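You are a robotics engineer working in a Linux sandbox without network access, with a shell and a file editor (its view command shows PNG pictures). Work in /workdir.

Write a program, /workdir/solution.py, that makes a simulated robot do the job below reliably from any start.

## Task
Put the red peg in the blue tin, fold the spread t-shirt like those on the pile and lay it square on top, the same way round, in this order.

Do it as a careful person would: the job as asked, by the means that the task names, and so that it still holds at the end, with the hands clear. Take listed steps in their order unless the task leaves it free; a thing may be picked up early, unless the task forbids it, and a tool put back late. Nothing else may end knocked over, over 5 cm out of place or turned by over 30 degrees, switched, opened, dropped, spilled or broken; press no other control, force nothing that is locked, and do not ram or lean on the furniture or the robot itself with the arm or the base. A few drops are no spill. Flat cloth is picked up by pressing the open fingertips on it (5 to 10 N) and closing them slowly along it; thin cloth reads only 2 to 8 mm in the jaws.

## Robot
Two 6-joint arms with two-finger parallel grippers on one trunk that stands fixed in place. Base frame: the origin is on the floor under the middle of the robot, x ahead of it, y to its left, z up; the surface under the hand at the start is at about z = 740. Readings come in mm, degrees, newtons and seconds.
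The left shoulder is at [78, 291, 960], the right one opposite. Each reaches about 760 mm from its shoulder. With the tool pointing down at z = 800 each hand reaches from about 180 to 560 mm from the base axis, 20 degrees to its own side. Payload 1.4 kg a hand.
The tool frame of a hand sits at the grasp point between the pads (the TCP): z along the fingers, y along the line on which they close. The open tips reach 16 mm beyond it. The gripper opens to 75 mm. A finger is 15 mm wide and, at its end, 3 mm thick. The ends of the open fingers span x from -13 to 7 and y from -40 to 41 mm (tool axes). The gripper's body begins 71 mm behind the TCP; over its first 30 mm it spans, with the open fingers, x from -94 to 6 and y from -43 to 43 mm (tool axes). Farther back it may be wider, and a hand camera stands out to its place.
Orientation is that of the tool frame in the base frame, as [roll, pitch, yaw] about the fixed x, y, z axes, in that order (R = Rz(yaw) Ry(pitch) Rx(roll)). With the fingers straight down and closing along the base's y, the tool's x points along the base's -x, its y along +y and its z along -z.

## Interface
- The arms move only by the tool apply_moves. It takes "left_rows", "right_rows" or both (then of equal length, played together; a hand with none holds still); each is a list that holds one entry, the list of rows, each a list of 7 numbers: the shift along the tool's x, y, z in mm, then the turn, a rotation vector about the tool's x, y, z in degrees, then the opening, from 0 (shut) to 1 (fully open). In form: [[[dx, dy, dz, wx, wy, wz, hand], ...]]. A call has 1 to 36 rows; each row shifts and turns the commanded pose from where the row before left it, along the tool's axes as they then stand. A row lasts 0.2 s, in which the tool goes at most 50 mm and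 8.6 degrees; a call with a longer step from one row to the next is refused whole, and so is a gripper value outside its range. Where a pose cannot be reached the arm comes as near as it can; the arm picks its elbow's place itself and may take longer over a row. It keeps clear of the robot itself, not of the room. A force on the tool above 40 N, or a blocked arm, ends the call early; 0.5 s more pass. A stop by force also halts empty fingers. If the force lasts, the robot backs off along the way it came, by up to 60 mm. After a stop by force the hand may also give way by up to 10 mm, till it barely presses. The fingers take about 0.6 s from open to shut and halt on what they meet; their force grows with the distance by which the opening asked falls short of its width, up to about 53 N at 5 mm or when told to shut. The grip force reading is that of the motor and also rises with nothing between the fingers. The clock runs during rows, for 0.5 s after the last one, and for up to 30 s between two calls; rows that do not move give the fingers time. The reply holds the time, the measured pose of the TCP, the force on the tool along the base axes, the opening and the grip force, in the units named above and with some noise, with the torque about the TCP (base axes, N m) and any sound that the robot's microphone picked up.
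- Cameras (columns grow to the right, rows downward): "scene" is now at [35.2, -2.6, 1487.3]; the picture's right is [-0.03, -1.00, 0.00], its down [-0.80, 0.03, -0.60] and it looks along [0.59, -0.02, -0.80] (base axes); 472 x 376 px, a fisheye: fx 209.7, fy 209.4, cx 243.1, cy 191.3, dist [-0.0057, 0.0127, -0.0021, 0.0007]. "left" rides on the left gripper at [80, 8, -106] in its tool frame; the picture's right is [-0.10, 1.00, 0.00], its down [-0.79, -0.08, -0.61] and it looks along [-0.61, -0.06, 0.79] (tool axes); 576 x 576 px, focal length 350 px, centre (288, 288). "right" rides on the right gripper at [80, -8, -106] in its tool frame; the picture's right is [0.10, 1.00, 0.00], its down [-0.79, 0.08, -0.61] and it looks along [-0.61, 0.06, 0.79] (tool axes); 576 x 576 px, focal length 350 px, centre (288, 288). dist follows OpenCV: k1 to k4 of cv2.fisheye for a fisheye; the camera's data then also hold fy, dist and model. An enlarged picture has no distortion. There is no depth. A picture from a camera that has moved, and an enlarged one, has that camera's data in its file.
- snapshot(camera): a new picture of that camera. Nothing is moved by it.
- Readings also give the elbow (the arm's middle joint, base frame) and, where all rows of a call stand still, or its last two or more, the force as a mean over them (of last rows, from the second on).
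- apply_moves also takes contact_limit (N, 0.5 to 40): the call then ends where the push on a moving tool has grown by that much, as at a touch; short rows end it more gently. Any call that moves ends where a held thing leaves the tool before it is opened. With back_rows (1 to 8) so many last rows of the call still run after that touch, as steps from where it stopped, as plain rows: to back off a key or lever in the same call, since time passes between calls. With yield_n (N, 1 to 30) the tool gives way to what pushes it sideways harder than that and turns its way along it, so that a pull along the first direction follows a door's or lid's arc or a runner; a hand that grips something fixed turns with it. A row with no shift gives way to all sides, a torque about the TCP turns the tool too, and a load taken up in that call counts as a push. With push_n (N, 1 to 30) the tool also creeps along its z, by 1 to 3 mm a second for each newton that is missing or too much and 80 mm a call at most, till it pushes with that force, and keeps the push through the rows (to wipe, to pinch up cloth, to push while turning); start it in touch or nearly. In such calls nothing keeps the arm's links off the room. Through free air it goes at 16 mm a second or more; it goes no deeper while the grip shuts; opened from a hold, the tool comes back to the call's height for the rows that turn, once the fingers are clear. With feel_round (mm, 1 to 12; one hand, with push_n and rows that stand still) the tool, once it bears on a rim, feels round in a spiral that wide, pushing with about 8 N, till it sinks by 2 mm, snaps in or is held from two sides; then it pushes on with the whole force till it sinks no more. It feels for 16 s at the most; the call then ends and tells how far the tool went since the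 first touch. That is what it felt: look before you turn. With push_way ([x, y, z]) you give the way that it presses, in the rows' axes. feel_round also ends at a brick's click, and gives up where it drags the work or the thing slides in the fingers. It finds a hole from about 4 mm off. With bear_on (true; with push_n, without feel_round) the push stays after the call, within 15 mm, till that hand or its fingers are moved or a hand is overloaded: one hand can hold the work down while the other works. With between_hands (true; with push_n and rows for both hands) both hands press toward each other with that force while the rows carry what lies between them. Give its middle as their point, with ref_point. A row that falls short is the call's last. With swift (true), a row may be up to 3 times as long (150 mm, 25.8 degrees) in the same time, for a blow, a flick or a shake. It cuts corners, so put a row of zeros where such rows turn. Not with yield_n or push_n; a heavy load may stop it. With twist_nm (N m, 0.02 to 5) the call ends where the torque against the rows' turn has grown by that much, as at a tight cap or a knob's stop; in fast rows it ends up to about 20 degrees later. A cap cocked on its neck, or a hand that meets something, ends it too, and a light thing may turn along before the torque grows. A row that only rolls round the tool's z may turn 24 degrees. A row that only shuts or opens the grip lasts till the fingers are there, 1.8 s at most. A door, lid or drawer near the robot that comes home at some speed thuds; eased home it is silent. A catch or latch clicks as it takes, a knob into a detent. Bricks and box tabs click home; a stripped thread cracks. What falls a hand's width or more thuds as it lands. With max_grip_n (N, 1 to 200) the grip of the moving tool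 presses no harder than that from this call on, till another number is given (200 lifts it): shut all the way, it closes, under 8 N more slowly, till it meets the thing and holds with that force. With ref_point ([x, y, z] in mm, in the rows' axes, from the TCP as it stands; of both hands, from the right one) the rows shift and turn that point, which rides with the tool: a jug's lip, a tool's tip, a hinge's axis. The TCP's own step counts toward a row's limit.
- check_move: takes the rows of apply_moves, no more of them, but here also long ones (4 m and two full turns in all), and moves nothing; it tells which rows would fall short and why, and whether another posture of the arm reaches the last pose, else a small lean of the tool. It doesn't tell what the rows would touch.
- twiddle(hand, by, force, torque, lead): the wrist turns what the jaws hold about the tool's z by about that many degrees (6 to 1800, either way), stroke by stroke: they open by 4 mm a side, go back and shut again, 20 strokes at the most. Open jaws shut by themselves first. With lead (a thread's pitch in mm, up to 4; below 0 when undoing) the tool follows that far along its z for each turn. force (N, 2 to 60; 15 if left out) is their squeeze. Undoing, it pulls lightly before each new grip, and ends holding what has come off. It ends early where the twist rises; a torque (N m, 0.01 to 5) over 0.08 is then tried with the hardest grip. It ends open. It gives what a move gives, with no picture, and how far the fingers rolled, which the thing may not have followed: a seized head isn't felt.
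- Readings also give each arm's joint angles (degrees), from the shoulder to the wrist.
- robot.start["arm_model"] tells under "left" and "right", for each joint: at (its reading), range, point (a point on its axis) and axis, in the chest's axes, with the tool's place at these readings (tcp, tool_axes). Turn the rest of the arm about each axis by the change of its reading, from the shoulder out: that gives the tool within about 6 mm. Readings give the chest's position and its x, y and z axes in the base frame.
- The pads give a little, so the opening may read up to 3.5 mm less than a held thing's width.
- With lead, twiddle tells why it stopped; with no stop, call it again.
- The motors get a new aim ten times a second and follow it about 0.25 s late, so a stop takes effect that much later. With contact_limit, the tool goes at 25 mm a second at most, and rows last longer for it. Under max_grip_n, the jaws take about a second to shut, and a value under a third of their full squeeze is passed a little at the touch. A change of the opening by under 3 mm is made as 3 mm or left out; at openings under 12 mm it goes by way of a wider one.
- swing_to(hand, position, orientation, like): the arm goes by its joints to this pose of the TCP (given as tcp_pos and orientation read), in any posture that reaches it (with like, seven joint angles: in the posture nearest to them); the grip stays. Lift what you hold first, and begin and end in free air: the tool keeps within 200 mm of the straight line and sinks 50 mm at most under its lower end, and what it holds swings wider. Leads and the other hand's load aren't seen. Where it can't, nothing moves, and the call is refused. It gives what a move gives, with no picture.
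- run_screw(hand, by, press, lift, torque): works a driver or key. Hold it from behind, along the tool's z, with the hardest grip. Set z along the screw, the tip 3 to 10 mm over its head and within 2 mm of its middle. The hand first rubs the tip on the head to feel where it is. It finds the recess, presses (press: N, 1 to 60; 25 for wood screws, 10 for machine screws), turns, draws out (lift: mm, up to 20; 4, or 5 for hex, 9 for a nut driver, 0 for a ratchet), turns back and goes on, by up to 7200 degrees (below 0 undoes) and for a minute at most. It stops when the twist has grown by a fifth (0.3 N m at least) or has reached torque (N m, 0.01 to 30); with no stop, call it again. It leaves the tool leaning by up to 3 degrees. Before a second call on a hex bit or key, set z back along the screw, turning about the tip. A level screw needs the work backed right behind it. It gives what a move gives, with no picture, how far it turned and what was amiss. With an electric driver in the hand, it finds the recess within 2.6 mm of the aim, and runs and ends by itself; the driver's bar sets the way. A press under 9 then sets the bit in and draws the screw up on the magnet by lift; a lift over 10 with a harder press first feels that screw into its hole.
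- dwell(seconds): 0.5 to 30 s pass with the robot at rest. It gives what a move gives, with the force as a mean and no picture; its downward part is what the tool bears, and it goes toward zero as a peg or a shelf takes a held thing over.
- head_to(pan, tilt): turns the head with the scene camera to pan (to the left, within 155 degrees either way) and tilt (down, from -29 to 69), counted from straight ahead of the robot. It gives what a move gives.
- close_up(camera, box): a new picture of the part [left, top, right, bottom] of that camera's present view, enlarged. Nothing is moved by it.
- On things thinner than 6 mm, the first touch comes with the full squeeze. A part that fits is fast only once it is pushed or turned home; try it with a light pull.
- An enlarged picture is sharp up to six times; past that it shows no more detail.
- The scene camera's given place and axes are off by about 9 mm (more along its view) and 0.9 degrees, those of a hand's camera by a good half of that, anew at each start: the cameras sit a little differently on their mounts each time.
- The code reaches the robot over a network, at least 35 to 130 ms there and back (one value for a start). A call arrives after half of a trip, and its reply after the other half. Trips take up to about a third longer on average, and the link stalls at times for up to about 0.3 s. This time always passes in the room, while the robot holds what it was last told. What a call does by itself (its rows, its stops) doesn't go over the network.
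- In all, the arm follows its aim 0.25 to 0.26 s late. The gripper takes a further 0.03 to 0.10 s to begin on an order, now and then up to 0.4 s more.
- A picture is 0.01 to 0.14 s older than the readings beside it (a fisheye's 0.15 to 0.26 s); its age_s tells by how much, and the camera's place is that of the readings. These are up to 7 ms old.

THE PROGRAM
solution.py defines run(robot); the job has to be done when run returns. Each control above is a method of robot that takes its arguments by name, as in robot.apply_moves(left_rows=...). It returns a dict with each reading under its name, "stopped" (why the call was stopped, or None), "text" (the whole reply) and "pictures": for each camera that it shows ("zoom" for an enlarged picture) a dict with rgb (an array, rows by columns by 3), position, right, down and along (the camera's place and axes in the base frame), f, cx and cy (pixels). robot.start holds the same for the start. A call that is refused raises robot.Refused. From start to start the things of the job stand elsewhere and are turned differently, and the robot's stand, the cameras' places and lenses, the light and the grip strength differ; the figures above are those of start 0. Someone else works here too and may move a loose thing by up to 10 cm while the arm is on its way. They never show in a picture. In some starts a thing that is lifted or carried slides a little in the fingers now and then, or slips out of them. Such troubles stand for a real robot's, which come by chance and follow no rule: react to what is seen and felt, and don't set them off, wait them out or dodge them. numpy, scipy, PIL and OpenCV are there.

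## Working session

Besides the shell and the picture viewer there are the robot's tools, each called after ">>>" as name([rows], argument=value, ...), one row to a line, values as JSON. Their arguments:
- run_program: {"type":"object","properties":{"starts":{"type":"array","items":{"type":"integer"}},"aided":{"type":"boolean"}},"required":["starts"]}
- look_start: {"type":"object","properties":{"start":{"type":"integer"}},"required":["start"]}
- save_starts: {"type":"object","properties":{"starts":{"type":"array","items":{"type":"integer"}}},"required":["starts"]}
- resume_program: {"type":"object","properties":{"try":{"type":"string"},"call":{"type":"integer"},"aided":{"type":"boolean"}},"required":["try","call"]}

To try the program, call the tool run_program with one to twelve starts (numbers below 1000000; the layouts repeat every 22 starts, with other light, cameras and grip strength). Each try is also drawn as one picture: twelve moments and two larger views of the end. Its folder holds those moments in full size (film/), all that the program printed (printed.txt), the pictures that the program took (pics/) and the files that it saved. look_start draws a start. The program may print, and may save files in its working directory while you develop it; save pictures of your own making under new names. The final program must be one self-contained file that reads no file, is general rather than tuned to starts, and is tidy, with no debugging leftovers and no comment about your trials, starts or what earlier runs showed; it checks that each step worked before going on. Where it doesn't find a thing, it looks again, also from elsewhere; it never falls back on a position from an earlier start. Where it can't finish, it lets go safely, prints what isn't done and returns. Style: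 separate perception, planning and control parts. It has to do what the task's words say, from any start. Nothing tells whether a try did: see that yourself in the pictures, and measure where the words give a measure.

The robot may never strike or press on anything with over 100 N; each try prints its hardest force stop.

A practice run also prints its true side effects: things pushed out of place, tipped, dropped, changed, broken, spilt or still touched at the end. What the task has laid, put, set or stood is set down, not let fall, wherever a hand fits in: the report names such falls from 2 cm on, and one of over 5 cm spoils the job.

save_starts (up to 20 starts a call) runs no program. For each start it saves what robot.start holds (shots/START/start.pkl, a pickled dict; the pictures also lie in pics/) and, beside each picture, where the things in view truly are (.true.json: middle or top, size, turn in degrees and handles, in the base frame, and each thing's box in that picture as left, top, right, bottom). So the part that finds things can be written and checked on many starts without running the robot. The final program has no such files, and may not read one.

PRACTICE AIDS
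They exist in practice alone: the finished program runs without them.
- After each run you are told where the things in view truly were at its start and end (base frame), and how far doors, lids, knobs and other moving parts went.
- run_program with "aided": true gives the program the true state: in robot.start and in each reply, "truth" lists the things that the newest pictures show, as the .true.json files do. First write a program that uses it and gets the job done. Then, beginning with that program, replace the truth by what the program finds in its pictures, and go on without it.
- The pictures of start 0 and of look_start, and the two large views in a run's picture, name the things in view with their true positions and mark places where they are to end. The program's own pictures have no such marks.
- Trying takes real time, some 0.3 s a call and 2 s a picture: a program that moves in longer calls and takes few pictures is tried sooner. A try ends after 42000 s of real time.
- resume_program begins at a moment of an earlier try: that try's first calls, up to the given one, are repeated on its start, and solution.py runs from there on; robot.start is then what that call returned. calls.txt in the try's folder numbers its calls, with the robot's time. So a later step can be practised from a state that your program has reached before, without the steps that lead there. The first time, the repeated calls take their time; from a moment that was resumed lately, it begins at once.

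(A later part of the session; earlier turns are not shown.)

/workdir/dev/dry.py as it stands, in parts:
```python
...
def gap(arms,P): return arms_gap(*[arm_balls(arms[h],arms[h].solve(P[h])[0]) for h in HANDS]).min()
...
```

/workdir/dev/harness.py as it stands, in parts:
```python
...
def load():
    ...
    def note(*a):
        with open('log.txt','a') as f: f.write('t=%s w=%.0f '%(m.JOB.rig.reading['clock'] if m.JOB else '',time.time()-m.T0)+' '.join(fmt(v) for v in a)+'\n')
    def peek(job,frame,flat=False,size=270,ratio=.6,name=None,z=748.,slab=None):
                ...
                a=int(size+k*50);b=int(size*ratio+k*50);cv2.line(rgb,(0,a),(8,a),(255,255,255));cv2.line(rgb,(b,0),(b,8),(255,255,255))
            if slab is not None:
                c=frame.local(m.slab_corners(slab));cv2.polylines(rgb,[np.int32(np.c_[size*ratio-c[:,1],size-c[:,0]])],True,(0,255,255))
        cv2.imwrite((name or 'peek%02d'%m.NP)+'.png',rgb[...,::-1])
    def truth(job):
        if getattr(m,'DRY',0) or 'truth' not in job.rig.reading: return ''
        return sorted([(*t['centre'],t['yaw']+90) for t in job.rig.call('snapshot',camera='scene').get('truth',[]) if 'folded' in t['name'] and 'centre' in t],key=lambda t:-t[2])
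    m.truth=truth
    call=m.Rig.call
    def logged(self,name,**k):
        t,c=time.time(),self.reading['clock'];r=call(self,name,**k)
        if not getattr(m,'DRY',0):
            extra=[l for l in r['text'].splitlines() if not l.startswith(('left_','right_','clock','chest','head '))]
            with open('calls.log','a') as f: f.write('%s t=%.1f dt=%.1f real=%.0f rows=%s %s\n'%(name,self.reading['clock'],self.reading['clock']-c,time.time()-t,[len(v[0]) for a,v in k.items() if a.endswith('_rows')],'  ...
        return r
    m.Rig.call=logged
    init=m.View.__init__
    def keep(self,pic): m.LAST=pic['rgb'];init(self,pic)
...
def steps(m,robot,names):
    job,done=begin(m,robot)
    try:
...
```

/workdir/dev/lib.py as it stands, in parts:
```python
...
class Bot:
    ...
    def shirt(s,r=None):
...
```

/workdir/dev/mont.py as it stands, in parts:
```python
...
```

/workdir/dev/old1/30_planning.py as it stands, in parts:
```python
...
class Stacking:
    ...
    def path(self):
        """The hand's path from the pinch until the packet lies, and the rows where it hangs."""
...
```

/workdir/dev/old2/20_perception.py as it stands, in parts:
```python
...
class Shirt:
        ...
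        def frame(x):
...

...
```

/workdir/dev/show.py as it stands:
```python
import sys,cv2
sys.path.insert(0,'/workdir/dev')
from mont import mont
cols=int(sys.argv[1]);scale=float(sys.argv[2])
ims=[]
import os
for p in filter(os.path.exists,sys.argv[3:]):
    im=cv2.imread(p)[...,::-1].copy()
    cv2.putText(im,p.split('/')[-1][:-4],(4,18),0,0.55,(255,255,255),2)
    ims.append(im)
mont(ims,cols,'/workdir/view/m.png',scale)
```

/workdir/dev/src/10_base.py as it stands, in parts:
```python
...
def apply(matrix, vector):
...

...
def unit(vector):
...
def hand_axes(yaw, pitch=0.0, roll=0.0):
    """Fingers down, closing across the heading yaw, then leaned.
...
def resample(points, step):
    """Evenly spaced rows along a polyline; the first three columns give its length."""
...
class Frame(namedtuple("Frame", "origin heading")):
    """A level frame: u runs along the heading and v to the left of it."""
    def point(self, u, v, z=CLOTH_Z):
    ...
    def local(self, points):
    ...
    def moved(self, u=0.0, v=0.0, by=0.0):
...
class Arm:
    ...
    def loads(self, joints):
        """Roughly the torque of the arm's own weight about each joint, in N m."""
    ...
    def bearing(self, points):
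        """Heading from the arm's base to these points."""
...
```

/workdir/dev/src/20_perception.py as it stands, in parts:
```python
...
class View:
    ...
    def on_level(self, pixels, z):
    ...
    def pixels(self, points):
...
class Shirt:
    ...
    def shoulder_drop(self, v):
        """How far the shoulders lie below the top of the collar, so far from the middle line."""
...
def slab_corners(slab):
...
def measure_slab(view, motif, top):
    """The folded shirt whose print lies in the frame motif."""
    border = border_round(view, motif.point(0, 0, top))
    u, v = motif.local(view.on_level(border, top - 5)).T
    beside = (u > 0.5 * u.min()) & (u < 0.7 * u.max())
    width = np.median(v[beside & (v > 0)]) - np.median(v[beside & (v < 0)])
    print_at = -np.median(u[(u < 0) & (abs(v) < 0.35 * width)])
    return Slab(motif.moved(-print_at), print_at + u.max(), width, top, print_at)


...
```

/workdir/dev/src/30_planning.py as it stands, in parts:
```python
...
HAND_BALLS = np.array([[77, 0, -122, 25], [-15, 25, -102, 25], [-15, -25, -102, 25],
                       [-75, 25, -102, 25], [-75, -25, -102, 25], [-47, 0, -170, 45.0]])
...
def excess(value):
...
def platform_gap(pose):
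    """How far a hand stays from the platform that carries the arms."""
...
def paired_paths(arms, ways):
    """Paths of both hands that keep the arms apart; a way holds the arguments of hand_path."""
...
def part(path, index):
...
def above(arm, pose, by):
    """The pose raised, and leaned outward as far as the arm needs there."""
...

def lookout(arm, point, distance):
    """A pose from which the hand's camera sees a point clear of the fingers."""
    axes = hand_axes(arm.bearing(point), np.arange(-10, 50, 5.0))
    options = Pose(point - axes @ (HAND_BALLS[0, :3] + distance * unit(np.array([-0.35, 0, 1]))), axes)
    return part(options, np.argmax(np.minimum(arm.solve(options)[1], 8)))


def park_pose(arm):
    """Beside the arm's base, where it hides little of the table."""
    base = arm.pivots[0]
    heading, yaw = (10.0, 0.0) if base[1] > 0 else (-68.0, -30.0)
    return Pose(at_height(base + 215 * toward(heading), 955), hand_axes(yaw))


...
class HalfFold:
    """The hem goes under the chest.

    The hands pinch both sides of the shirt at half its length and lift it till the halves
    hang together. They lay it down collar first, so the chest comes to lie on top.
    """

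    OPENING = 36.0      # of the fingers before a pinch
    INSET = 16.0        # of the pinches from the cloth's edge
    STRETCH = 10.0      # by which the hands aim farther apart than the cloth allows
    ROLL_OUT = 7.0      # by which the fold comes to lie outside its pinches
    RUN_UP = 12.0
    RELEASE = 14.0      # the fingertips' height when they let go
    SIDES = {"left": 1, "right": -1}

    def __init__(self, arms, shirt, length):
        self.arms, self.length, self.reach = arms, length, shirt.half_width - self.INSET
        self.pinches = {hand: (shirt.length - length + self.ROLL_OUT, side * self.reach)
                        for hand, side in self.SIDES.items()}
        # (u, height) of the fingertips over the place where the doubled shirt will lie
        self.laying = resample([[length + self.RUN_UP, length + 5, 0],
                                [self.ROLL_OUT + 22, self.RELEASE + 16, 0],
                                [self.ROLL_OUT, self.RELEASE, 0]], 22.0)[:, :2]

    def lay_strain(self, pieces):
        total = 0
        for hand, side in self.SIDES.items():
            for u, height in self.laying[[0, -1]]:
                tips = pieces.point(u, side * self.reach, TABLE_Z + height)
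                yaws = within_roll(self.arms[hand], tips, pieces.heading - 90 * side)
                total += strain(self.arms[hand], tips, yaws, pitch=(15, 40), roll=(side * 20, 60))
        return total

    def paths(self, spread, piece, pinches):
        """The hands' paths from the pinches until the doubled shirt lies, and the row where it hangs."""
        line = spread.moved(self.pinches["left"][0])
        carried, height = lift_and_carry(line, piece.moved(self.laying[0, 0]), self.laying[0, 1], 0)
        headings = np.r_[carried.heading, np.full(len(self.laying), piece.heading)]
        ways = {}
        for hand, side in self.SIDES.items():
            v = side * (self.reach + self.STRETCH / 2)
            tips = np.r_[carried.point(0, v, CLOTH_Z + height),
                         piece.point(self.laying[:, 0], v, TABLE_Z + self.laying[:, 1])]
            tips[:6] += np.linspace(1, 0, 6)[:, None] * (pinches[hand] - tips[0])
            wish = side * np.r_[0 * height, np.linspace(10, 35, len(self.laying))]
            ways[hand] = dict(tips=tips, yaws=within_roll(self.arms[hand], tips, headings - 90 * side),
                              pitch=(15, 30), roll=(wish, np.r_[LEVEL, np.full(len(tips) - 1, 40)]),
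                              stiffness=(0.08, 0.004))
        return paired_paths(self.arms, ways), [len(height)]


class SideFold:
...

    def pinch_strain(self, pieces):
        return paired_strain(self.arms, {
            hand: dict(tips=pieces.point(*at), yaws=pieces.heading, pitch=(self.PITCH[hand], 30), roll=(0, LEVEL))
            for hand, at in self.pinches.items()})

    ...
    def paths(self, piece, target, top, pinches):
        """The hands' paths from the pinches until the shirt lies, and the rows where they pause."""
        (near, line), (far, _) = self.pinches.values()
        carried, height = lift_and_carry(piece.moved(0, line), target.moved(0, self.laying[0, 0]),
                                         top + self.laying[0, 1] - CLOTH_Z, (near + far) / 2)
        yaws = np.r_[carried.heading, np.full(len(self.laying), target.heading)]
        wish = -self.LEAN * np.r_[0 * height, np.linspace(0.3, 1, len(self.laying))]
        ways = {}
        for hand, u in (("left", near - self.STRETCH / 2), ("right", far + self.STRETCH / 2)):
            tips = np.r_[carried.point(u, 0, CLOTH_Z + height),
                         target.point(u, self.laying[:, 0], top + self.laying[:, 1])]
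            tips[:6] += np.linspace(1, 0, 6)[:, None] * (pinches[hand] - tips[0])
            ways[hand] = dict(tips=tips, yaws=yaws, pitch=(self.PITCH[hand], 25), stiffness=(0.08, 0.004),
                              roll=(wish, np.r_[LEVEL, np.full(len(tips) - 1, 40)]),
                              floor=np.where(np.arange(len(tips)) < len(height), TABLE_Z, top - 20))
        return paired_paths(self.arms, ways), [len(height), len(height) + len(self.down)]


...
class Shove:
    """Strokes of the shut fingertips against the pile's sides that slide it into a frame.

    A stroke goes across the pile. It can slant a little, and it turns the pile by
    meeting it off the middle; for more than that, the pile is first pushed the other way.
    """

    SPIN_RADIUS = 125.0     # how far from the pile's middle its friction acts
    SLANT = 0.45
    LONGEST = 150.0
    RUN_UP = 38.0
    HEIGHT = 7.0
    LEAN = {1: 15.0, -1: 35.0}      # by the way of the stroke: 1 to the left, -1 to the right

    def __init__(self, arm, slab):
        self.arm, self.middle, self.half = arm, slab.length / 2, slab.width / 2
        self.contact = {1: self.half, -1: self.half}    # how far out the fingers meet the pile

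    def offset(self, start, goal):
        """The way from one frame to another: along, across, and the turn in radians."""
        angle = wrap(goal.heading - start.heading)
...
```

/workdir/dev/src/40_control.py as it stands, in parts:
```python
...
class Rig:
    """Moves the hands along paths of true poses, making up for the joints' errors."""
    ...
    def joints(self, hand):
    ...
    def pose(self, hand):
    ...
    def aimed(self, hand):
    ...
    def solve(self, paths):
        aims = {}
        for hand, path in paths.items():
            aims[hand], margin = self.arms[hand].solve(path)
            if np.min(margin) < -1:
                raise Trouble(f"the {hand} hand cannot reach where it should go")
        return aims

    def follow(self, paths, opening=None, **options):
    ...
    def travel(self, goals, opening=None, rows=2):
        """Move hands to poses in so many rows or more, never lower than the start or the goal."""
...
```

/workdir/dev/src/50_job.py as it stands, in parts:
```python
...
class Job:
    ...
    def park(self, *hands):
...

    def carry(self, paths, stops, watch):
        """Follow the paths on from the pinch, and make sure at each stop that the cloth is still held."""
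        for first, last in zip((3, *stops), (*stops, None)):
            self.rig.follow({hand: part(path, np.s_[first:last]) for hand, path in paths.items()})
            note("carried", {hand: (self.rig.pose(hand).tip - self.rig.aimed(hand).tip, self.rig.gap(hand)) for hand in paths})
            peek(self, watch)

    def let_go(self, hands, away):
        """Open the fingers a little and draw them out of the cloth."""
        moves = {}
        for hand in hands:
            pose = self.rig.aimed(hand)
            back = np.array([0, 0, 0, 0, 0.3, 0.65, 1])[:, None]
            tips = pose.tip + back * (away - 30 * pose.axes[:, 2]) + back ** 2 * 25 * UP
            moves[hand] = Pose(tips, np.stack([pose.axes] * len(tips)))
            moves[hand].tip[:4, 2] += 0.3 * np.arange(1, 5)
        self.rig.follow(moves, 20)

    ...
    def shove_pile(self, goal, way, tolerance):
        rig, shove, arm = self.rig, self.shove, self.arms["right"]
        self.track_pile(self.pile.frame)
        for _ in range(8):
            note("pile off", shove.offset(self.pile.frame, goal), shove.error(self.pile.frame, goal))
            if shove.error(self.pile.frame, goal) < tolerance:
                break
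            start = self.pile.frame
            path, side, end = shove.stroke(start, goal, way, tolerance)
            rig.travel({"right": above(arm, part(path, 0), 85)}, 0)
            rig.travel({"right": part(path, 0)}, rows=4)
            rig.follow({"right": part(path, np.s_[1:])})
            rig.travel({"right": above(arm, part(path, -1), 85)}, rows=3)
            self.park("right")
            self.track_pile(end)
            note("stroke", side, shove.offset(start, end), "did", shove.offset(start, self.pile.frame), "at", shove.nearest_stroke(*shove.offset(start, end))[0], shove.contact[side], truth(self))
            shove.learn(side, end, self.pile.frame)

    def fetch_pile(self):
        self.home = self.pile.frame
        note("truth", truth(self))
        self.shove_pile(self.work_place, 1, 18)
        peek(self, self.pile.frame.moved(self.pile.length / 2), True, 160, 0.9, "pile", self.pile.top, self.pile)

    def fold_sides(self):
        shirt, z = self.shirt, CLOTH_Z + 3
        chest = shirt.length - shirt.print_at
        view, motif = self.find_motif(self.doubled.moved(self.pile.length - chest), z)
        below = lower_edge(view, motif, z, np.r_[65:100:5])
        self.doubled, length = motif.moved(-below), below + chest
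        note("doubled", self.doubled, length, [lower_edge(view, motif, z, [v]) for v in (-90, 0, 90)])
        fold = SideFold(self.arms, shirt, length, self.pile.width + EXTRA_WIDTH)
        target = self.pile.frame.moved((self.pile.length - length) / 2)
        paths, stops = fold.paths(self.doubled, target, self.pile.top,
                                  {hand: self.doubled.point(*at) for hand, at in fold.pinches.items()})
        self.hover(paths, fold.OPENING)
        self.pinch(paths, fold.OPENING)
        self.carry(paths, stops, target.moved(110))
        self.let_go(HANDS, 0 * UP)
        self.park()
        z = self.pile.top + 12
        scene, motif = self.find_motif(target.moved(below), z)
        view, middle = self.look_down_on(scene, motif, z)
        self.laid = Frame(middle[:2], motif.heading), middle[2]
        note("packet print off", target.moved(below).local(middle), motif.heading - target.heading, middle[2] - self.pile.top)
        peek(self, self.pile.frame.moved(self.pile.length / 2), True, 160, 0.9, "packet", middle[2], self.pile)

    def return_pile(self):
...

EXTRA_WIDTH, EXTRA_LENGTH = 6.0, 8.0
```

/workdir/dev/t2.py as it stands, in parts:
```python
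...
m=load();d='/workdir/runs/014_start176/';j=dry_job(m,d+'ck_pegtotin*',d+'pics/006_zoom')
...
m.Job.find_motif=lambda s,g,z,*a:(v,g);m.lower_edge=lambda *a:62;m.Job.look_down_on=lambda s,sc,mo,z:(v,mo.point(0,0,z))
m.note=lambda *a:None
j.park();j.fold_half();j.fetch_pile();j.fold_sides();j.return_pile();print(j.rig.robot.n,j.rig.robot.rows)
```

View /workdir/view/m.png

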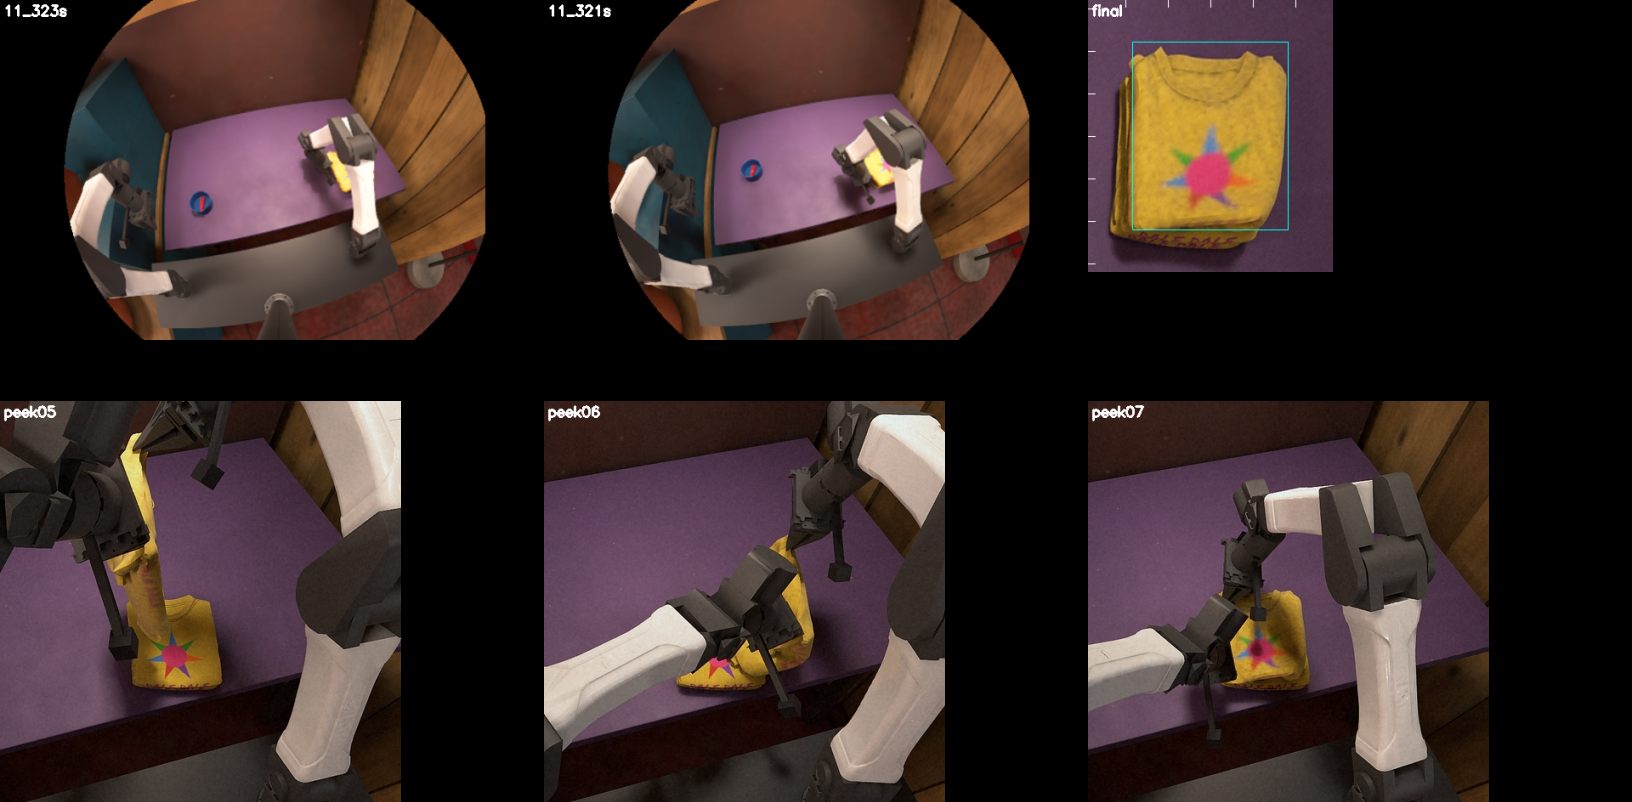

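```bash
cd /workdir; python3 - <<'E'
def sub(s,a,b,new):
    i=s.index(a);j=s.index(b,i) if b else len(s)
    return s[:i]+new+s[j:]
p='/workdir/dev/src/30_planning.py';s=open(p).read()
s=s.replace("SPIN_RADIUS = 125.0 ","SPIN_RADIUS = 86.0  ").replace("LONGEST = 150.0","LONGEST = 120.0").replace("HEIGHT = 7.0","HEIGHT = 13.0").replace("{1: 15.0, -1: 35.0}","{1: 18.0, -1: 27.0}").replace("SLANT = 0.45","SLANT = 0.42")
s=s.replace("    ROLL_OUT = 7.0      # by which the fold comes to lie outside its pinches\n","")
s=s.replace("shirt.length - length + self.ROLL_OUT","shirt.length - length").replace("[self.ROLL_OUT + 22, self.RELEASE + 16, 0],\n                                [self.ROLL_OUT, self.RELEASE, 0]]","[22, self.RELEASE + 16, 0], [0, self.RELEASE, 0]]")
s=s.replace("return paired_paths(self.arms, ways), [len(height)]","return paired_paths(self.arms, ways), [len(height), len(height) + 4]")
s=sub(s,"    OPENING = 36.0\n    INSET = 18.0","    def pinch_strain",'''    OPENING = 36.0
    INSET = 18.0
    STRETCH = 8.0
    TUCK = 5.0          # by which a pinch lies farther out on the cloth than its fold on the pile
    BEND = 15.0         # the length of cloth that the right fold takes up
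    SINK = 18.0         # by which the hands go straight down before they turn back
    RELEASE = 18.0
    LEAN = 35.0
    PITCH = {"left": 25.0, "right": 5.0}

    def __init__(self, arms, shirt, length, width):
        self.arms, half = arms, width / 2
        line, end = half + self.TUCK / 2, half - self.TUCK
        self.pinches = {"left": (self.INSET, line),
                        "right": (length - shirt.shoulder_drop(line) - self.INSET, line)}
        # (v, height) of the fingertips over the pile. Going down as fast as across, they lay
        # the cloth without dragging it, and where it first touches sets the right fold.
        top, turning = shirt.half_span + line + 20, half + end + self.BEND + 4
        self.down = resample([[top - turning - half + 4, top, 0], [4 - half, turning, 0]], 22.0)[:, :2]
        self.back = resample([[4 - half, turning - self.SINK, 0], [end - 18, self.RELEASE + 22, 0],
                              [end, self.RELEASE, 0]], 22.0)[:, :2]
        self.laying = np.r_[self.down, self.back]

''')
s=s.replace("return paired_paths(self.arms, ways), [len(height), len(height) + len(self.down)]","stops = len(height) + np.array([0, 3, 6, len(self.down), len(self.laying) - 3])\n        return paired_paths(self.arms, ways), stops")
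s=sub(s,"def lookout","def park_pose",'''def lookout(arm, point, distance):
    """A pose from which the hand's camera looks down on a point steeply and clear of the fingers."""
    pitch, nearer = (a.ravel() for a in np.meshgrid(np.arange(-20, 50, 5.0), np.arange(0, 100, 20.0)))
    axes = hand_axes(arm.bearing(point), pitch)
    sight = (distance - nearer)[:, None] * unit(np.array([-0.3, 0, 1]))
    options = Pose(point - apply(axes, HAND_BALLS[0, :3] + sight), axes)
    cost = (pitch / 20 + nearer / 50 + excess((6 - arm.solve(options)[1]) / 2)
            + excess((25 - platform_gap(options)) / 5))
    return part(options, np.argmin(cost))


''')
open(p,'w').write(s)

p='/workdir/dev/src/20_perception.py';s=open(p).read()
s=s.replace("view.on_level(border, top - 5)","view.on_level(border, top - 11)")
open(p,'w').write(s)

p='/workdir/dev/src/40_control.py';s=open(p).read()
s=s.replace("if np.min(margin) < -1:","if np.min(margin) < -5:")
open(p,'w').write(s)

p='/workdir/dev/src/50_job.py';s=open(p).read()
s=sub(s,"    def carry","    def let_go",'''    def carry(self, paths, stops, watch):
        """Follow the paths on from the pinch; at each stop make up for how far the hands stray."""
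        trims = {hand: np.zeros((2, 3)) for hand in paths}
        for first, last in zip((3, *stops), (*stops, len(paths["left"].tip))):
            moves = {hand: part(path, np.s_[first:last]) for hand, path in paths.items()}
            ramp = np.minimum(np.arange(1, last - first + 1) / 2, 1)[:, None]
            self.rig.follow({hand: move._replace(tip=move.tip + trims[hand][0] + ramp * trims[hand][1])
                             for hand, move in moves.items()})
            line = unit(moves["right"].tip[-1] - moves["left"].tip[-1])
            for hand, move in moves.items():
                stray = move.tip[-1] - self.rig.pose(hand).tip
                trims[hand] = np.array([trims[hand].sum(0), 0.8 * (stray - line * dot(stray, line))])
            note("carried", {hand: (watch.local(self.rig.pose(hand).tip) - watch.local(move.tip[-1]), self.rig.pose(hand).tip[2] - move.tip[-1, 2], self.rig.gap(hand)) for hand, move in moves.items()})

''')
s=s.replace("""            rig.follow({"right": part(path, np.s_[1:])})
            rig.travel({"right": above(arm, part(path, -1), 85)}, rows=3)
""","""            rig.follow({"right": part(path, np.s_[1:-1])})
            note("pushed", rig.pose("right").tip - rig.aimed("right").tip, rig.reading["right_contact_force"])
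            rig.travel({"right": part(path, -1)})
            rig.travel({"right": above(arm, part(path, -1), 85)}, rows=3)
""")
s=s.replace("self.shove_pile(self.work_place, 1, 18)","self.shove_pile(self.work_place, 1, 22)")
s=s.replace("EXTRA_WIDTH, EXTRA_LENGTH = 6.0, 8.0","EXTRA_WIDTH, EXTRA_LENGTH = 6.0, 11.0")
s=s.replace("""        peek(self, self.pile.frame.moved(self.pile.length / 2), True, 160, 0.9, "packet", middle[2], self.pile)
""","""        peek(self, self.pile.frame.moved(self.pile.length / 2), True, 160, 0.9, "packet", middle[2] - 12, self.pile)
        inspect(self)
""")
open(p,'w').write(s)

p='/workdir/dev/harness.py';s=open(p).read()
s=s.replace("    call=m.Rig.call\n","""    def inspect(job,name='above'):
        if getattr(m,'DRY',0): return
        rig,pile=job.rig,job.pile;F=pile.frame.moved(pile.length/2);z=pile.top+18
        if 'truth' in rig.reading:
            T=rig.call('snapshot',camera='scene')['truth'];p=max([t for t in T if 'folded' in t['name'] and 'centre' in t],key=lambda t:t['centre'][2],default=None)
            for t in T:
                if t['name']=='yellow t-shirt' and p:
                    G=m.Frame(np.array(p['centre'][:2]),p['yaw']+90);note('TRUE packet',*[(k,G.local(np.array(t[k])).round().astype(int).tolist()) for k in ('centre','neck','corners','own_corners')],t['top_z'],t['lies_open'],p['centre'][2])
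        U,V=np.meshgrid(np.arange(160,-160,-1.),np.arange(144,-144,-1.),indexing='ij');P=F.point(U,V,z);acc=np.zeros(U.shape+(3,));W=np.zeros(U.shape)+1e-30
        for u,v in ((-95,70),(-95,-70),(95,-70),(95,70)):
            try: rig.travel({'right':m.lookout(job.arms['right'],F.point(u,v,z),250)},75)
            except m.Trouble: continue
            view=job.eyes.hand('right');uv=np.float32(view.pixels(P)-.5);rgb=cv2.remap(m.LAST,uv[...,0],uv[...,1],cv2.INTER_LINEAR)*1.
            ok=(uv.min(-1)>0)&(uv.max(-1)<575)&((uv[...,1]<255)|(abs(uv[...,0]-300)<45)&(uv[...,1]<330));w=ok*np.exp(-((U-u)**2+(V-v)**2)/1500)
            rgb*=200/max(np.percentile(rgb[ok&(abs(U)<100)&(abs(V)<80)][:,0],60),20);acc+=rgb*w[...,None];W+=w
        job.park('right');rgb=np.uint8(np.clip(acc/W[...,None],0,255));c=F.local(m.slab_corners(pile._replace(frame=F.moved(-114.5),length=229,width=189)))
        for a in c: cv2.drawMarker(rgb,(int(144-a[1]),int(160-a[0])),(0,255,255),cv2.MARKER_CROSS,30)
        cv2.imwrite(name+'.png',rgb[...,::-1])
    m.inspect=inspect
    play=m.Rig.play
    def played(self,aims,*a,**k):
        try: play(self,aims,*a,**k)
        except m.Trouble:
            note('STOP',{h:(self.pose(h).tip,self.reading[h+'_contact_force']) for h in aims});raise
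        if not getattr(m,'DRY',0):
            with open('track.txt','a') as f:
                for h in aims: print(int(h=='left'),self.reading['clock'],*np.round(np.r_[self.arms[h].solve(self.command[h])[0],self.joints(h),self.sense[h],self.arms[h].loads(self.joints(h)),self.gap(h)],2),file=f)
    m.Rig.play=played
    call=m.Rig.call
""")
open(p,'w').write(s)
E
sed -i 's/m.note=lambda \*a:None$/m.note=lambda *a:None;m.DRY=1/' dev/t2.py; python3 dev/t2.py; timeout 500 python3 dev/dry.py 0 1 3 4 8 9 11 17; python3 -c "
import pickle;print(pickle.load(open('/workdir/shots/0/start.pkl','rb'))['arm_model']['left']['range'])"
```

```text
Slab(frame=Frame(origin=array([ 279. , -522.3]), heading=-5.169557481050588), length=221.78530451640927, width=184.75318232516975, top=778, print_at=62.97047971495702)
60 544
0 piece [448.   0.] -90.0 pile [ 368. -275.] -25.0 cost 3.9 margins [10, 11] [6, 39, 52, -21, -45, -54] [7, 8] gaps 33 31 time 8.8 9.9
1 piece [448. -25.] -90.0 pile [ 388. -300.] -25.0 cost 4.5 margins [8, 10] [3, 10, 45, -22, -51, -50] [5, 9] gaps 41 34 time 7.1 8.2
3 piece [448.   0.] -90.0 pile [ 338. -275.] -35.0 cost 3.8 margins [10, 8] [13, 28, 45, -19, -43, -40] [7, 8] gaps 33 37 time 8.9 10.0
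4 piece [473. -25.] -90.0 pile [ 418. -275.] -15.0 cost 6.2 margins [9, 8] [7, 10, 37, -20, -38, -48] [5, 7] gaps 35 33 time 6.7 7.7
8 piece [473.   0.] -90.0 pile [ 438. -225.] -5.0 cost 5.8 margins [9, 8] [15, 18, 28, -15, -20, -10] [6, 6] gaps 37 34 time 5.6 6.7
9 piece [448.   0.] -90.0 pile [ 388. -275.] -25.0 cost 3.7 margins [10, 11] [16, 48, -20, -44] [6, 8] gaps 33 35 time 7.4 8.4
11 piece [448. -75.] -90.0 pile [ 438. -325.] -5.0 cost 7.9 margins [12, 9] [13, 8, 21, -32, -30, -21] [7, 6] gaps 37 33 time 5.7 6.7
17 piece [448. -50.] -90.0 pile [ 418. -325.] -25.0 cost 7.6 margins [9, 9] [6, 7, 37, -19, -51, -57] [4, 8] gaps 37 33 time 7.2 8.3
[[-148.0, 173.0], [-88.0, 118.0], [0.0, 0.0], [2.0, 175.0], [-88.0, 88.0], [2.0, 178.0], [-118.0, 118.0]]
```

```bash
cd /workdir; cat > solution.py <<'E'
import sys; sys.path.insert(0,'/workdir/dev')
from harness import *
def run(robot):
    m=load()
    steps(m,robot,['get_ready','peg_to_tin','fold_half','fetch_pile','fold_sides','return_pile'])
E
```

```text
(no output)
```

>>> run_program(starts=[220,221,223,228,229,231,237,238], aided=true)

```text
start 220: the program ran to its end; ended at 393 s after 253 calls; force stops 0; side effects: none; picture: runs/018_start220/film.png
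truly, at the start (base frame, mm): red peg middle [444.0, 122.0, 748.0], turned 6.0 degrees; blue tin inside top [420.0, 232.0, 744.0], turned -24.0 degrees; yellow t-shirt middle [501.0, -139.0, 742.0], its own corners (two of the hem, then the upper outer ends) [[253.0, 2.0, 742.0], [288.0, -329.0, 742.0], [642.0, -378.0, 743.0], [589.0, 124.0, 743.0]], the middle of its top edge [703.0, -118.0, 742.0], 100% lying open; blue tin middle [420.0, 232.0, 763.0], turned -114.0 degrees
truly, at the end (base frame, mm): red peg middle [426.0, 227.0, 752.0], turned -11.0 degrees; blue tin inside top [420.0, 232.0, 744.0], turned -24.0 degrees; yellow t-shirt middle [349.0, -506.0, 783.0], its own corners (two of the hem, then the upper outer ends) [[285.0, -539.0, 774.0], [239.0, -519.0, 707.0], [402.0, -470.0, 782.0], [429.0, -519.0, 788.0]], the middle of its top edge [513.0, -500.0, 783.0], 37% lying open; blue tin middle [420.0, 232.0, 763.0], turned -114.0 degrees; folded yellow t-shirt middle [425.0, -498.0, 750.0], turned -90.0 degrees

start 221: the program ran to its end; ended at 273 s after 176 calls; force stops 0; side effects: shirt pile was pushed out of place; picture: runs/018_start221/film.png
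truly, at the start (base frame, mm): red peg middle [498.0, 79.0, 748.0], turned -12.0 degrees; blue tin inside top [555.0, 174.0, 744.0], turned -8.0 degrees; yellow t-shirt middle [501.0, -189.0, 742.0], its own corners (two of the hem, then the upper outer ends) [[253.0, -48.0, 742.0], [288.0, -379.0, 742.0], [642.0, -428.0, 743.0], [589.0, 74.0, 743.0]], the middle of its top edge [703.0, -168.0, 742.0], 100% lying open; blue tin middle [555.0, 174.0, 763.0], turned -98.0 degrees
truly, at the end (base frame, mm): red peg middle [552.0, 172.0, 752.0], turned -15.0 degrees; blue tin inside top [554.0, 174.0, 744.0], turned -9.0 degrees; yellow t-shirt middle [370.0, -69.0, 753.0], its own corners (two of the hem, then the upper outer ends) [[307.0, -134.0, 742.0], [290.0, -22.0, 741.0], [292.0, -44.0, 749.0], [561.0, -195.0, 742.0]], the middle of its top edge [308.0, -168.0, 753.0], 42% lying open; folded yellow t-shirt middle [419.0, -312.0, 771.0], turned -125.0 degrees; blue tin middle [554.0, 174.0, 763.0], turned -99.0 degrees; folded yellow t-shirt middle [425.0, -314.0, 750.0], turned -126.0 degrees; medium clay pot middle [360.0, 710.0, 1141.0], turned 0.0 degrees
FAILED Trouble("a shirt's print is not to be seen")

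start 223: the program ran to its end; ended at 337 s after 212 calls; force stops 0; side effects: none; picture: runs/018_start223/film.png
truly, at the start (base frame, mm): red peg middle [303.0, 119.0, 748.0], turned -51.0 degrees; blue tin inside top [471.0, 271.0, 744.0], turned 35.0 degrees; yellow t-shirt middle [451.0, -139.0, 742.0], its own corners (two of the hem, then the upper outer ends) [[203.0, 2.0, 742.0], [238.0, -329.0, 742.0], [592.0, -378.0, 743.0], [539.0, 124.0, 743.0]], the middle of its top edge [653.0, -118.0, 742.0], 100% lying open; blue tin middle [471.0, 271.0, 763.0], turned -55.0 degrees
truly, at the end (base frame, mm): red peg middle [471.0, 270.0, 752.0], turned 0.0 degrees; blue tin inside top [471.0, 271.0, 744.0], turned 35.0 degrees; yellow t-shirt middle [280.0, -526.0, 791.0], its own corners (two of the hem, then the upper outer ends) [[217.0, -589.0, 793.0], [245.0, -483.0, 783.0], [335.0, -489.0, 782.0], [329.0, -549.0, 795.0]], the middle of its top edge [426.0, -524.0, 783.0], 34% lying open; folded yellow t-shirt middle [333.0, -519.0, 750.0], turned -94.0 degrees; blue tin middle [471.0, 271.0, 763.0], turned -55.0 degrees

start 228: the program ran to its end; ended at 428 s after 269 calls; force stops 0; side effects: shirt pile was pushed out of place; picture: runs/018_start228/film.png
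truly, at the start (base frame, mm): red peg middle [457.0, 43.0, 748.0], turned -9.0 degrees; blue tin inside top [542.0, 226.0, 744.0], turned -21.0 degrees; yellow t-shirt middle [551.0, -189.0, 742.0], its own corners (two of the hem, then the upper outer ends) [[303.0, -48.0, 742.0], [338.0, -379.0, 742.0], [692.0, -428.0, 743.0], [639.0, 74.0, 743.0]], the middle of its top edge [753.0, -168.0, 742.0], 100% lying open; blue tin middle [542.0, 226.0, 763.0], turned -111.0 degrees
truly, at the end (base frame, mm): red peg middle [543.0, 225.0, 752.0], turned -5.0 degrees; blue tin inside top [542.0, 226.0, 744.0], turned -21.0 degrees; yellow t-shirt middle [426.0, -464.0, 789.0], its own corners (two of the hem, then the upper outer ends) [[325.0, -471.0, 773.0], [319.0, -404.0, 742.0], [508.0, -447.0, 784.0], [483.0, -501.0, 790.0]], the middle of its top edge [579.0, -512.0, 780.0], 38% lying open; blue tin middle [542.0, 226.0, 763.0], turned -111.0 degrees; folded yellow t-shirt middle [477.0, -472.0, 750.0], turned -112.0 degrees; medium clay pot middle [410.0, 710.0, 1141.0], turned 0.0 degrees

start 229: the program ran to its end; ended at 331 s after 211 calls; force stops 0; side effects: none; picture: runs/018_start229/film.png
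truly, at the start (base frame, mm): red peg middle [550.0, 253.0, 748.0], turned 13.0 degrees; blue tin inside top [340.0, 268.0, 744.0], turned -1.0 degrees; yellow t-shirt middle [501.0, -39.0, 742.0], its own corners (two of the hem, then the upper outer ends) [[253.0, 102.0, 742.0], [288.0, -229.0, 742.0], [642.0, -278.0, 743.0], [589.0, 224.0, 743.0]], the middle of its top edge [703.0, -18.0, 742.0], 100% lying open; blue tin middle [340.0, 268.0, 763.0], turned -91.0 degrees; folded yellow t-shirt middle [407.0, -396.0, 771.0], turned -77.0 degrees; folded yellow t-shirt middle [420.0, -395.0, 750.0], turned -80.0 degrees
truly, at the end (base frame, mm): red peg middle [341.0, 265.0, 752.0], turned -3.0 degrees; blue tin inside top [340.0, 268.0, 744.0], turned -1.0 degrees; yellow t-shirt middle [394.0, -400.0, 794.0], its own corners (two of the hem, then the upper outer ends) [[467.0, -354.0, 783.0], [465.0, -393.0, 786.0], [437.0, -366.0, 783.0], [429.0, -438.0, 795.0]], the middle of its top edge [507.0, -353.0, 783.0], 31% lying open; blue tin middle [340.0, 268.0, 763.0], turned -91.0 degrees; folded yellow t-shirt middle [404.0, -395.0, 771.0], turned -77.0 degrees; folded yellow t-shirt middle [417.0, -391.0, 750.0], turned -78.0 degrees

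start 231: the program ran to its end; ended at 406 s after 251 calls; force stops 0; side effects: none; picture: runs/018_start231/film.png
truly, at the start (base frame, mm): red peg middle [443.0, -4.0, 748.0], turned 4.0 degrees; blue tin inside top [513.0, 126.0, 744.0], turned -59.0 degrees; yellow t-shirt middle [551.0, -239.0, 742.0], its own corners (two of the hem, then the upper outer ends) [[303.0, -98.0, 742.0], [338.0, -429.0, 742.0], [692.0, -478.0, 743.0], [639.0, 24.0, 743.0]], the middle of its top edge [753.0, -218.0, 742.0], 100% lying open; blue tin middle [513.0, 126.0, 763.0], turned -149.0 degrees
truly, at the end (base frame, mm): red peg middle [511.0, 125.0, 752.0], turned -20.0 degrees; blue tin inside top [513.0, 126.0, 744.0], turned -59.0 degrees; yellow t-shirt middle [411.0, -572.0, 788.0], its own corners (two of the hem, then the upper outer ends) [[316.0, -543.0, 750.0], [334.0, -557.0, 742.0], [494.0, -542.0, 782.0], [477.0, -621.0, 787.0]], the middle of its top edge [549.0, -636.0, 783.0], 33% lying open; blue tin middle [513.0, 126.0, 763.0], turned -149.0 degrees; medium clay pot middle [410.0, 660.0, 1141.0], turned 0.0 degrees; folded yellow t-shirt middle [472.0, -584.0, 771.0], turned -116.0 degrees; folded yellow t-shirt middle [480.0, -586.0, 750.0], turned -116.0 degrees

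start 237: the program ran to its end; ended at 434 s after 268 calls; force stops 0; side effects: none; picture: runs/018_start237/film.png
truly, at the start (base frame, mm): red peg middle [473.0, -33.0, 748.0], turned -41.0 degrees; yellow t-shirt middle [551.0, -239.0, 742.0], its own corners (two of the hem, then the upper outer ends) [[303.0, -98.0, 742.0], [338.0, -429.0, 742.0], [692.0, -478.0, 743.0], [639.0, 24.0, 743.0]], the middle of its top edge [753.0, -218.0, 742.0], 100% lying open; blue tin middle [501.0, 151.0, 763.0], turned -106.0 degrees; folded yellow t-shirt middle [496.0, -610.0, 771.0], turned -79.0 degrees; folded yellow t-shirt middle [510.0, -609.0, 750.0], turned -81.0 degrees
truly, at the end (base frame, mm): red peg middle [501.0, 149.0, 752.0], turned -15.0 degrees; blue tin inside top [501.0, 151.0, 744.0], turned -16.0 degrees; yellow t-shirt middle [454.0, -611.0, 786.0], its own corners (two of the hem, then the upper outer ends) [[302.0, -714.0, 742.0], [334.0, -565.0, 742.0], [513.0, -603.0, 782.0], [525.0, -608.0, 808.0]], the middle of its top edge [613.0, -591.0, 807.0], 40% lying open; blue tin middle [501.0, 151.0, 763.0], turned -106.0 degrees; medium clay pot middle [410.0, 660.0, 1141.0], turned 0.0 degrees; folded yellow t-shirt middle [491.0, -604.0, 771.0], turned -79.0 degrees; folded yellow t-shirt middle [503.0, -604.0, 750.0], turned -76.0 degrees; large clay pot middle [-22.0, 660.0, 870.0], turned 0.0 degrees

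start 238: the program ran to its end; ended at 400 s after 242 calls; force stops 0; side effects: none; picture: runs/018_start238/film.png
truly, at the start (base frame, mm): red peg middle [373.0, 135.0, 748.0], turned 14.0 degrees; blue tin inside top [386.0, 256.0, 744.0], turned -5.0 degrees; yellow t-shirt middle [551.0, -89.0, 742.0], its own corners (two of the hem, then the upper outer ends) [[303.0, 52.0, 742.0], [338.0, -279.0, 742.0], [692.0, -328.0, 743.0], [639.0, 174.0, 743.0]], the middle of its top edge [753.0, -68.0, 742.0], 100% lying open; blue tin middle [386.0, 256.0, 763.0], turned -95.0 degrees
truly, at the end (base frame, mm): red peg middle [390.0, 255.0, 752.0], turned -6.0 degrees; blue tin inside top [386.0, 256.0, 744.0], turned -5.0 degrees; yellow t-shirt middle [506.0, -471.0, 796.0], its own corners (two of the hem, then the upper outer ends) [[596.0, -452.0, 783.0], [582.0, -471.0, 783.0], [545.0, -455.0, 782.0], [519.0, -510.0, 799.0]], the middle of its top edge [630.0, -484.0, 780.0], 29% lying open; blue tin middle [386.0, 256.0, 763.0], turned -95.0 degrees; folded yellow t-shirt middle [508.0, -474.0, 771.0], turned -100.0 degrees; folded yellow t-shirt middle [517.0, -485.0, 750.0], turned -102.0 degrees
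```

```bash
cd /workdir; L=""; for s in 220 221 223 228 229 231 237 238; do python3 -c "
import cv2;im=cv2.imread('runs/018_start$s/piece.png');cv2.imwrite('view/d$s.png',im[30:320,40:580])"; L="$L view/d$s.png"; done; python3 dev/show.py 4 0.7 $L; for s in 220 221 223 228 229 231 237 238; do echo == $s; grep -E "doubled|pinched|packet" runs/018_start$s/log.txt | cut -d' ' -f3- | cut -c1-260; done
```

```text
== 220
pinched {l:([ 1.1 -1.9 -0.4] 3.2) r:([ 0.4  1.5 -2.6] 3.0)}
doubled ([438.4 134. ] -89.5) 239.9 (72.0 0.00 76.0)
pinched {l:([ 0.3 -3.7 -2.6] 3.5) r:([-0.8  4.  -0.9] 3.0)}
packet print off [-8.   8.1] -4.5 26.5
== 221
pinched {l:([-2.2  1.2 -2.7] 0.00) r:([ 0.5 -0.8  0.9] 3.1)}
  view, motif = self.find_motif(self.doubled.moved(self.pile.length - chest), z)
== 223
pinched {l:([-0.  -1.6 -1.2] 2.50) r:([ 0.   2.3 -1.9] 2.80)}
doubled ([452.3 125.7] -89.0) 233.5 (72.0 0.00 70.0)
pinched {l:([-0.6 -0.5  1.9] 4.8) r:([ 0.5  2.1 -0.6] 2.80)}
packet print off [ 1.1 -3.2] 0.00 35.5
== 228
pinched {l:([-0.1 -3.2  0.1] 3.0) r:([ 0.5  2.7 -3.5] 3.0)}
doubled ([484.2 137. ] -89.5) 235.1 (70.0 0.00 72.0)
pinched {l:([-0.3 -1.6 -2.2] 3.7) r:([0.5 5.6 3.8] 2.80)}
packet print off [ 9.4 -4.4] 3.0 25.2
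== 229
pinched {l:([ 2.8 -2.9  1.3] 3.1) r:([-0.3  2.2 -3.6] 2.60)}
doubled ([467.2 131.4] -89.5) 236.4 (77.0 0.00 73.0)
pinched {l:([-0.8 -3.  -0.9] 3.4) r:([-0.   4.5  3. ] 3.9)}
packet print off [6.5 0.8] 5.0 30.0
TRUE packet (centre (-12 -2)) (neck (110 19)) (corners ((-117 88) (-111 -79) (105 -103) (92 101))) (own_corners ((69 26) (59 -12) (38 21) (14 -47))) 826.0 0.31 771.0
== 231
pinched {l:([-0.1 -3.7  2.8] 2.40) r:([-0.9  2.7 -0.5] 2.30)}
doubled ([476.7  46. ] -84.0) 220.9 (75.0 0.00 60.0)
pinched {l:([ 0.3 -4.4 -2.2] 2.50) r:([1.1 4.9 2.2] 2.50)}
packet print off [-8.1 -5.1] -2.00 23.7
TRUE packet (centre (-60 -16)) (neck (91 -13)) (corners ((-123 75) (-159 -112) (101 -69) (84 86))) (own_corners ((-155 -33) (-135 -35) (1 47) (21 -31))) 835.0 0.34 771.0
== 237
pinched {l:([  3.6 -10.1   6.9] 2.30) r:([-1.6  0.9 -3.1] 2.70)}
doubled ([474.6  79.5] -89.0) 231.6 (75.0 0.00 69.0)
pinched {l:([-1.9 -0.1 -1.9] 2.30) r:([0.3 4.1 1.2] 3.4)}
packet print off [ 6.3 -3.3] 0.00 25.0
TRUE packet (centre (-35 -2)) (neck (119 -10)) (corners ((-142 82) (-176 -103) (117 -68) (85 100))) (own_corners ((-167 -98) (-117 35) (20 -5) (32 -11))) 827.0 0.37 771.0
== 238
pinched {l:([ 2.5 -2.  -1.2] 3.0) r:([ 2.3  3.5 -2.5] 2.60)}
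doubled ([463.3 127.8] -89.0) 230.0 (70.0 0.00 67.0)
pinched {l:([-2.1 -1.6 -3.4] 2.00) r:([-0.5  2.1 -4.8] 7.6)}
packet print off [11.4 -1.2] 6.0 35.1
TRUE packet (centre (-3 3)) (neck (121 12)) (corners ((100 94) (-114 85) (-94 -70) (105 -84))) (own_corners ((82 37) (71 17) (33 25) (16 -33))) 831.0 0.29 771.0
```

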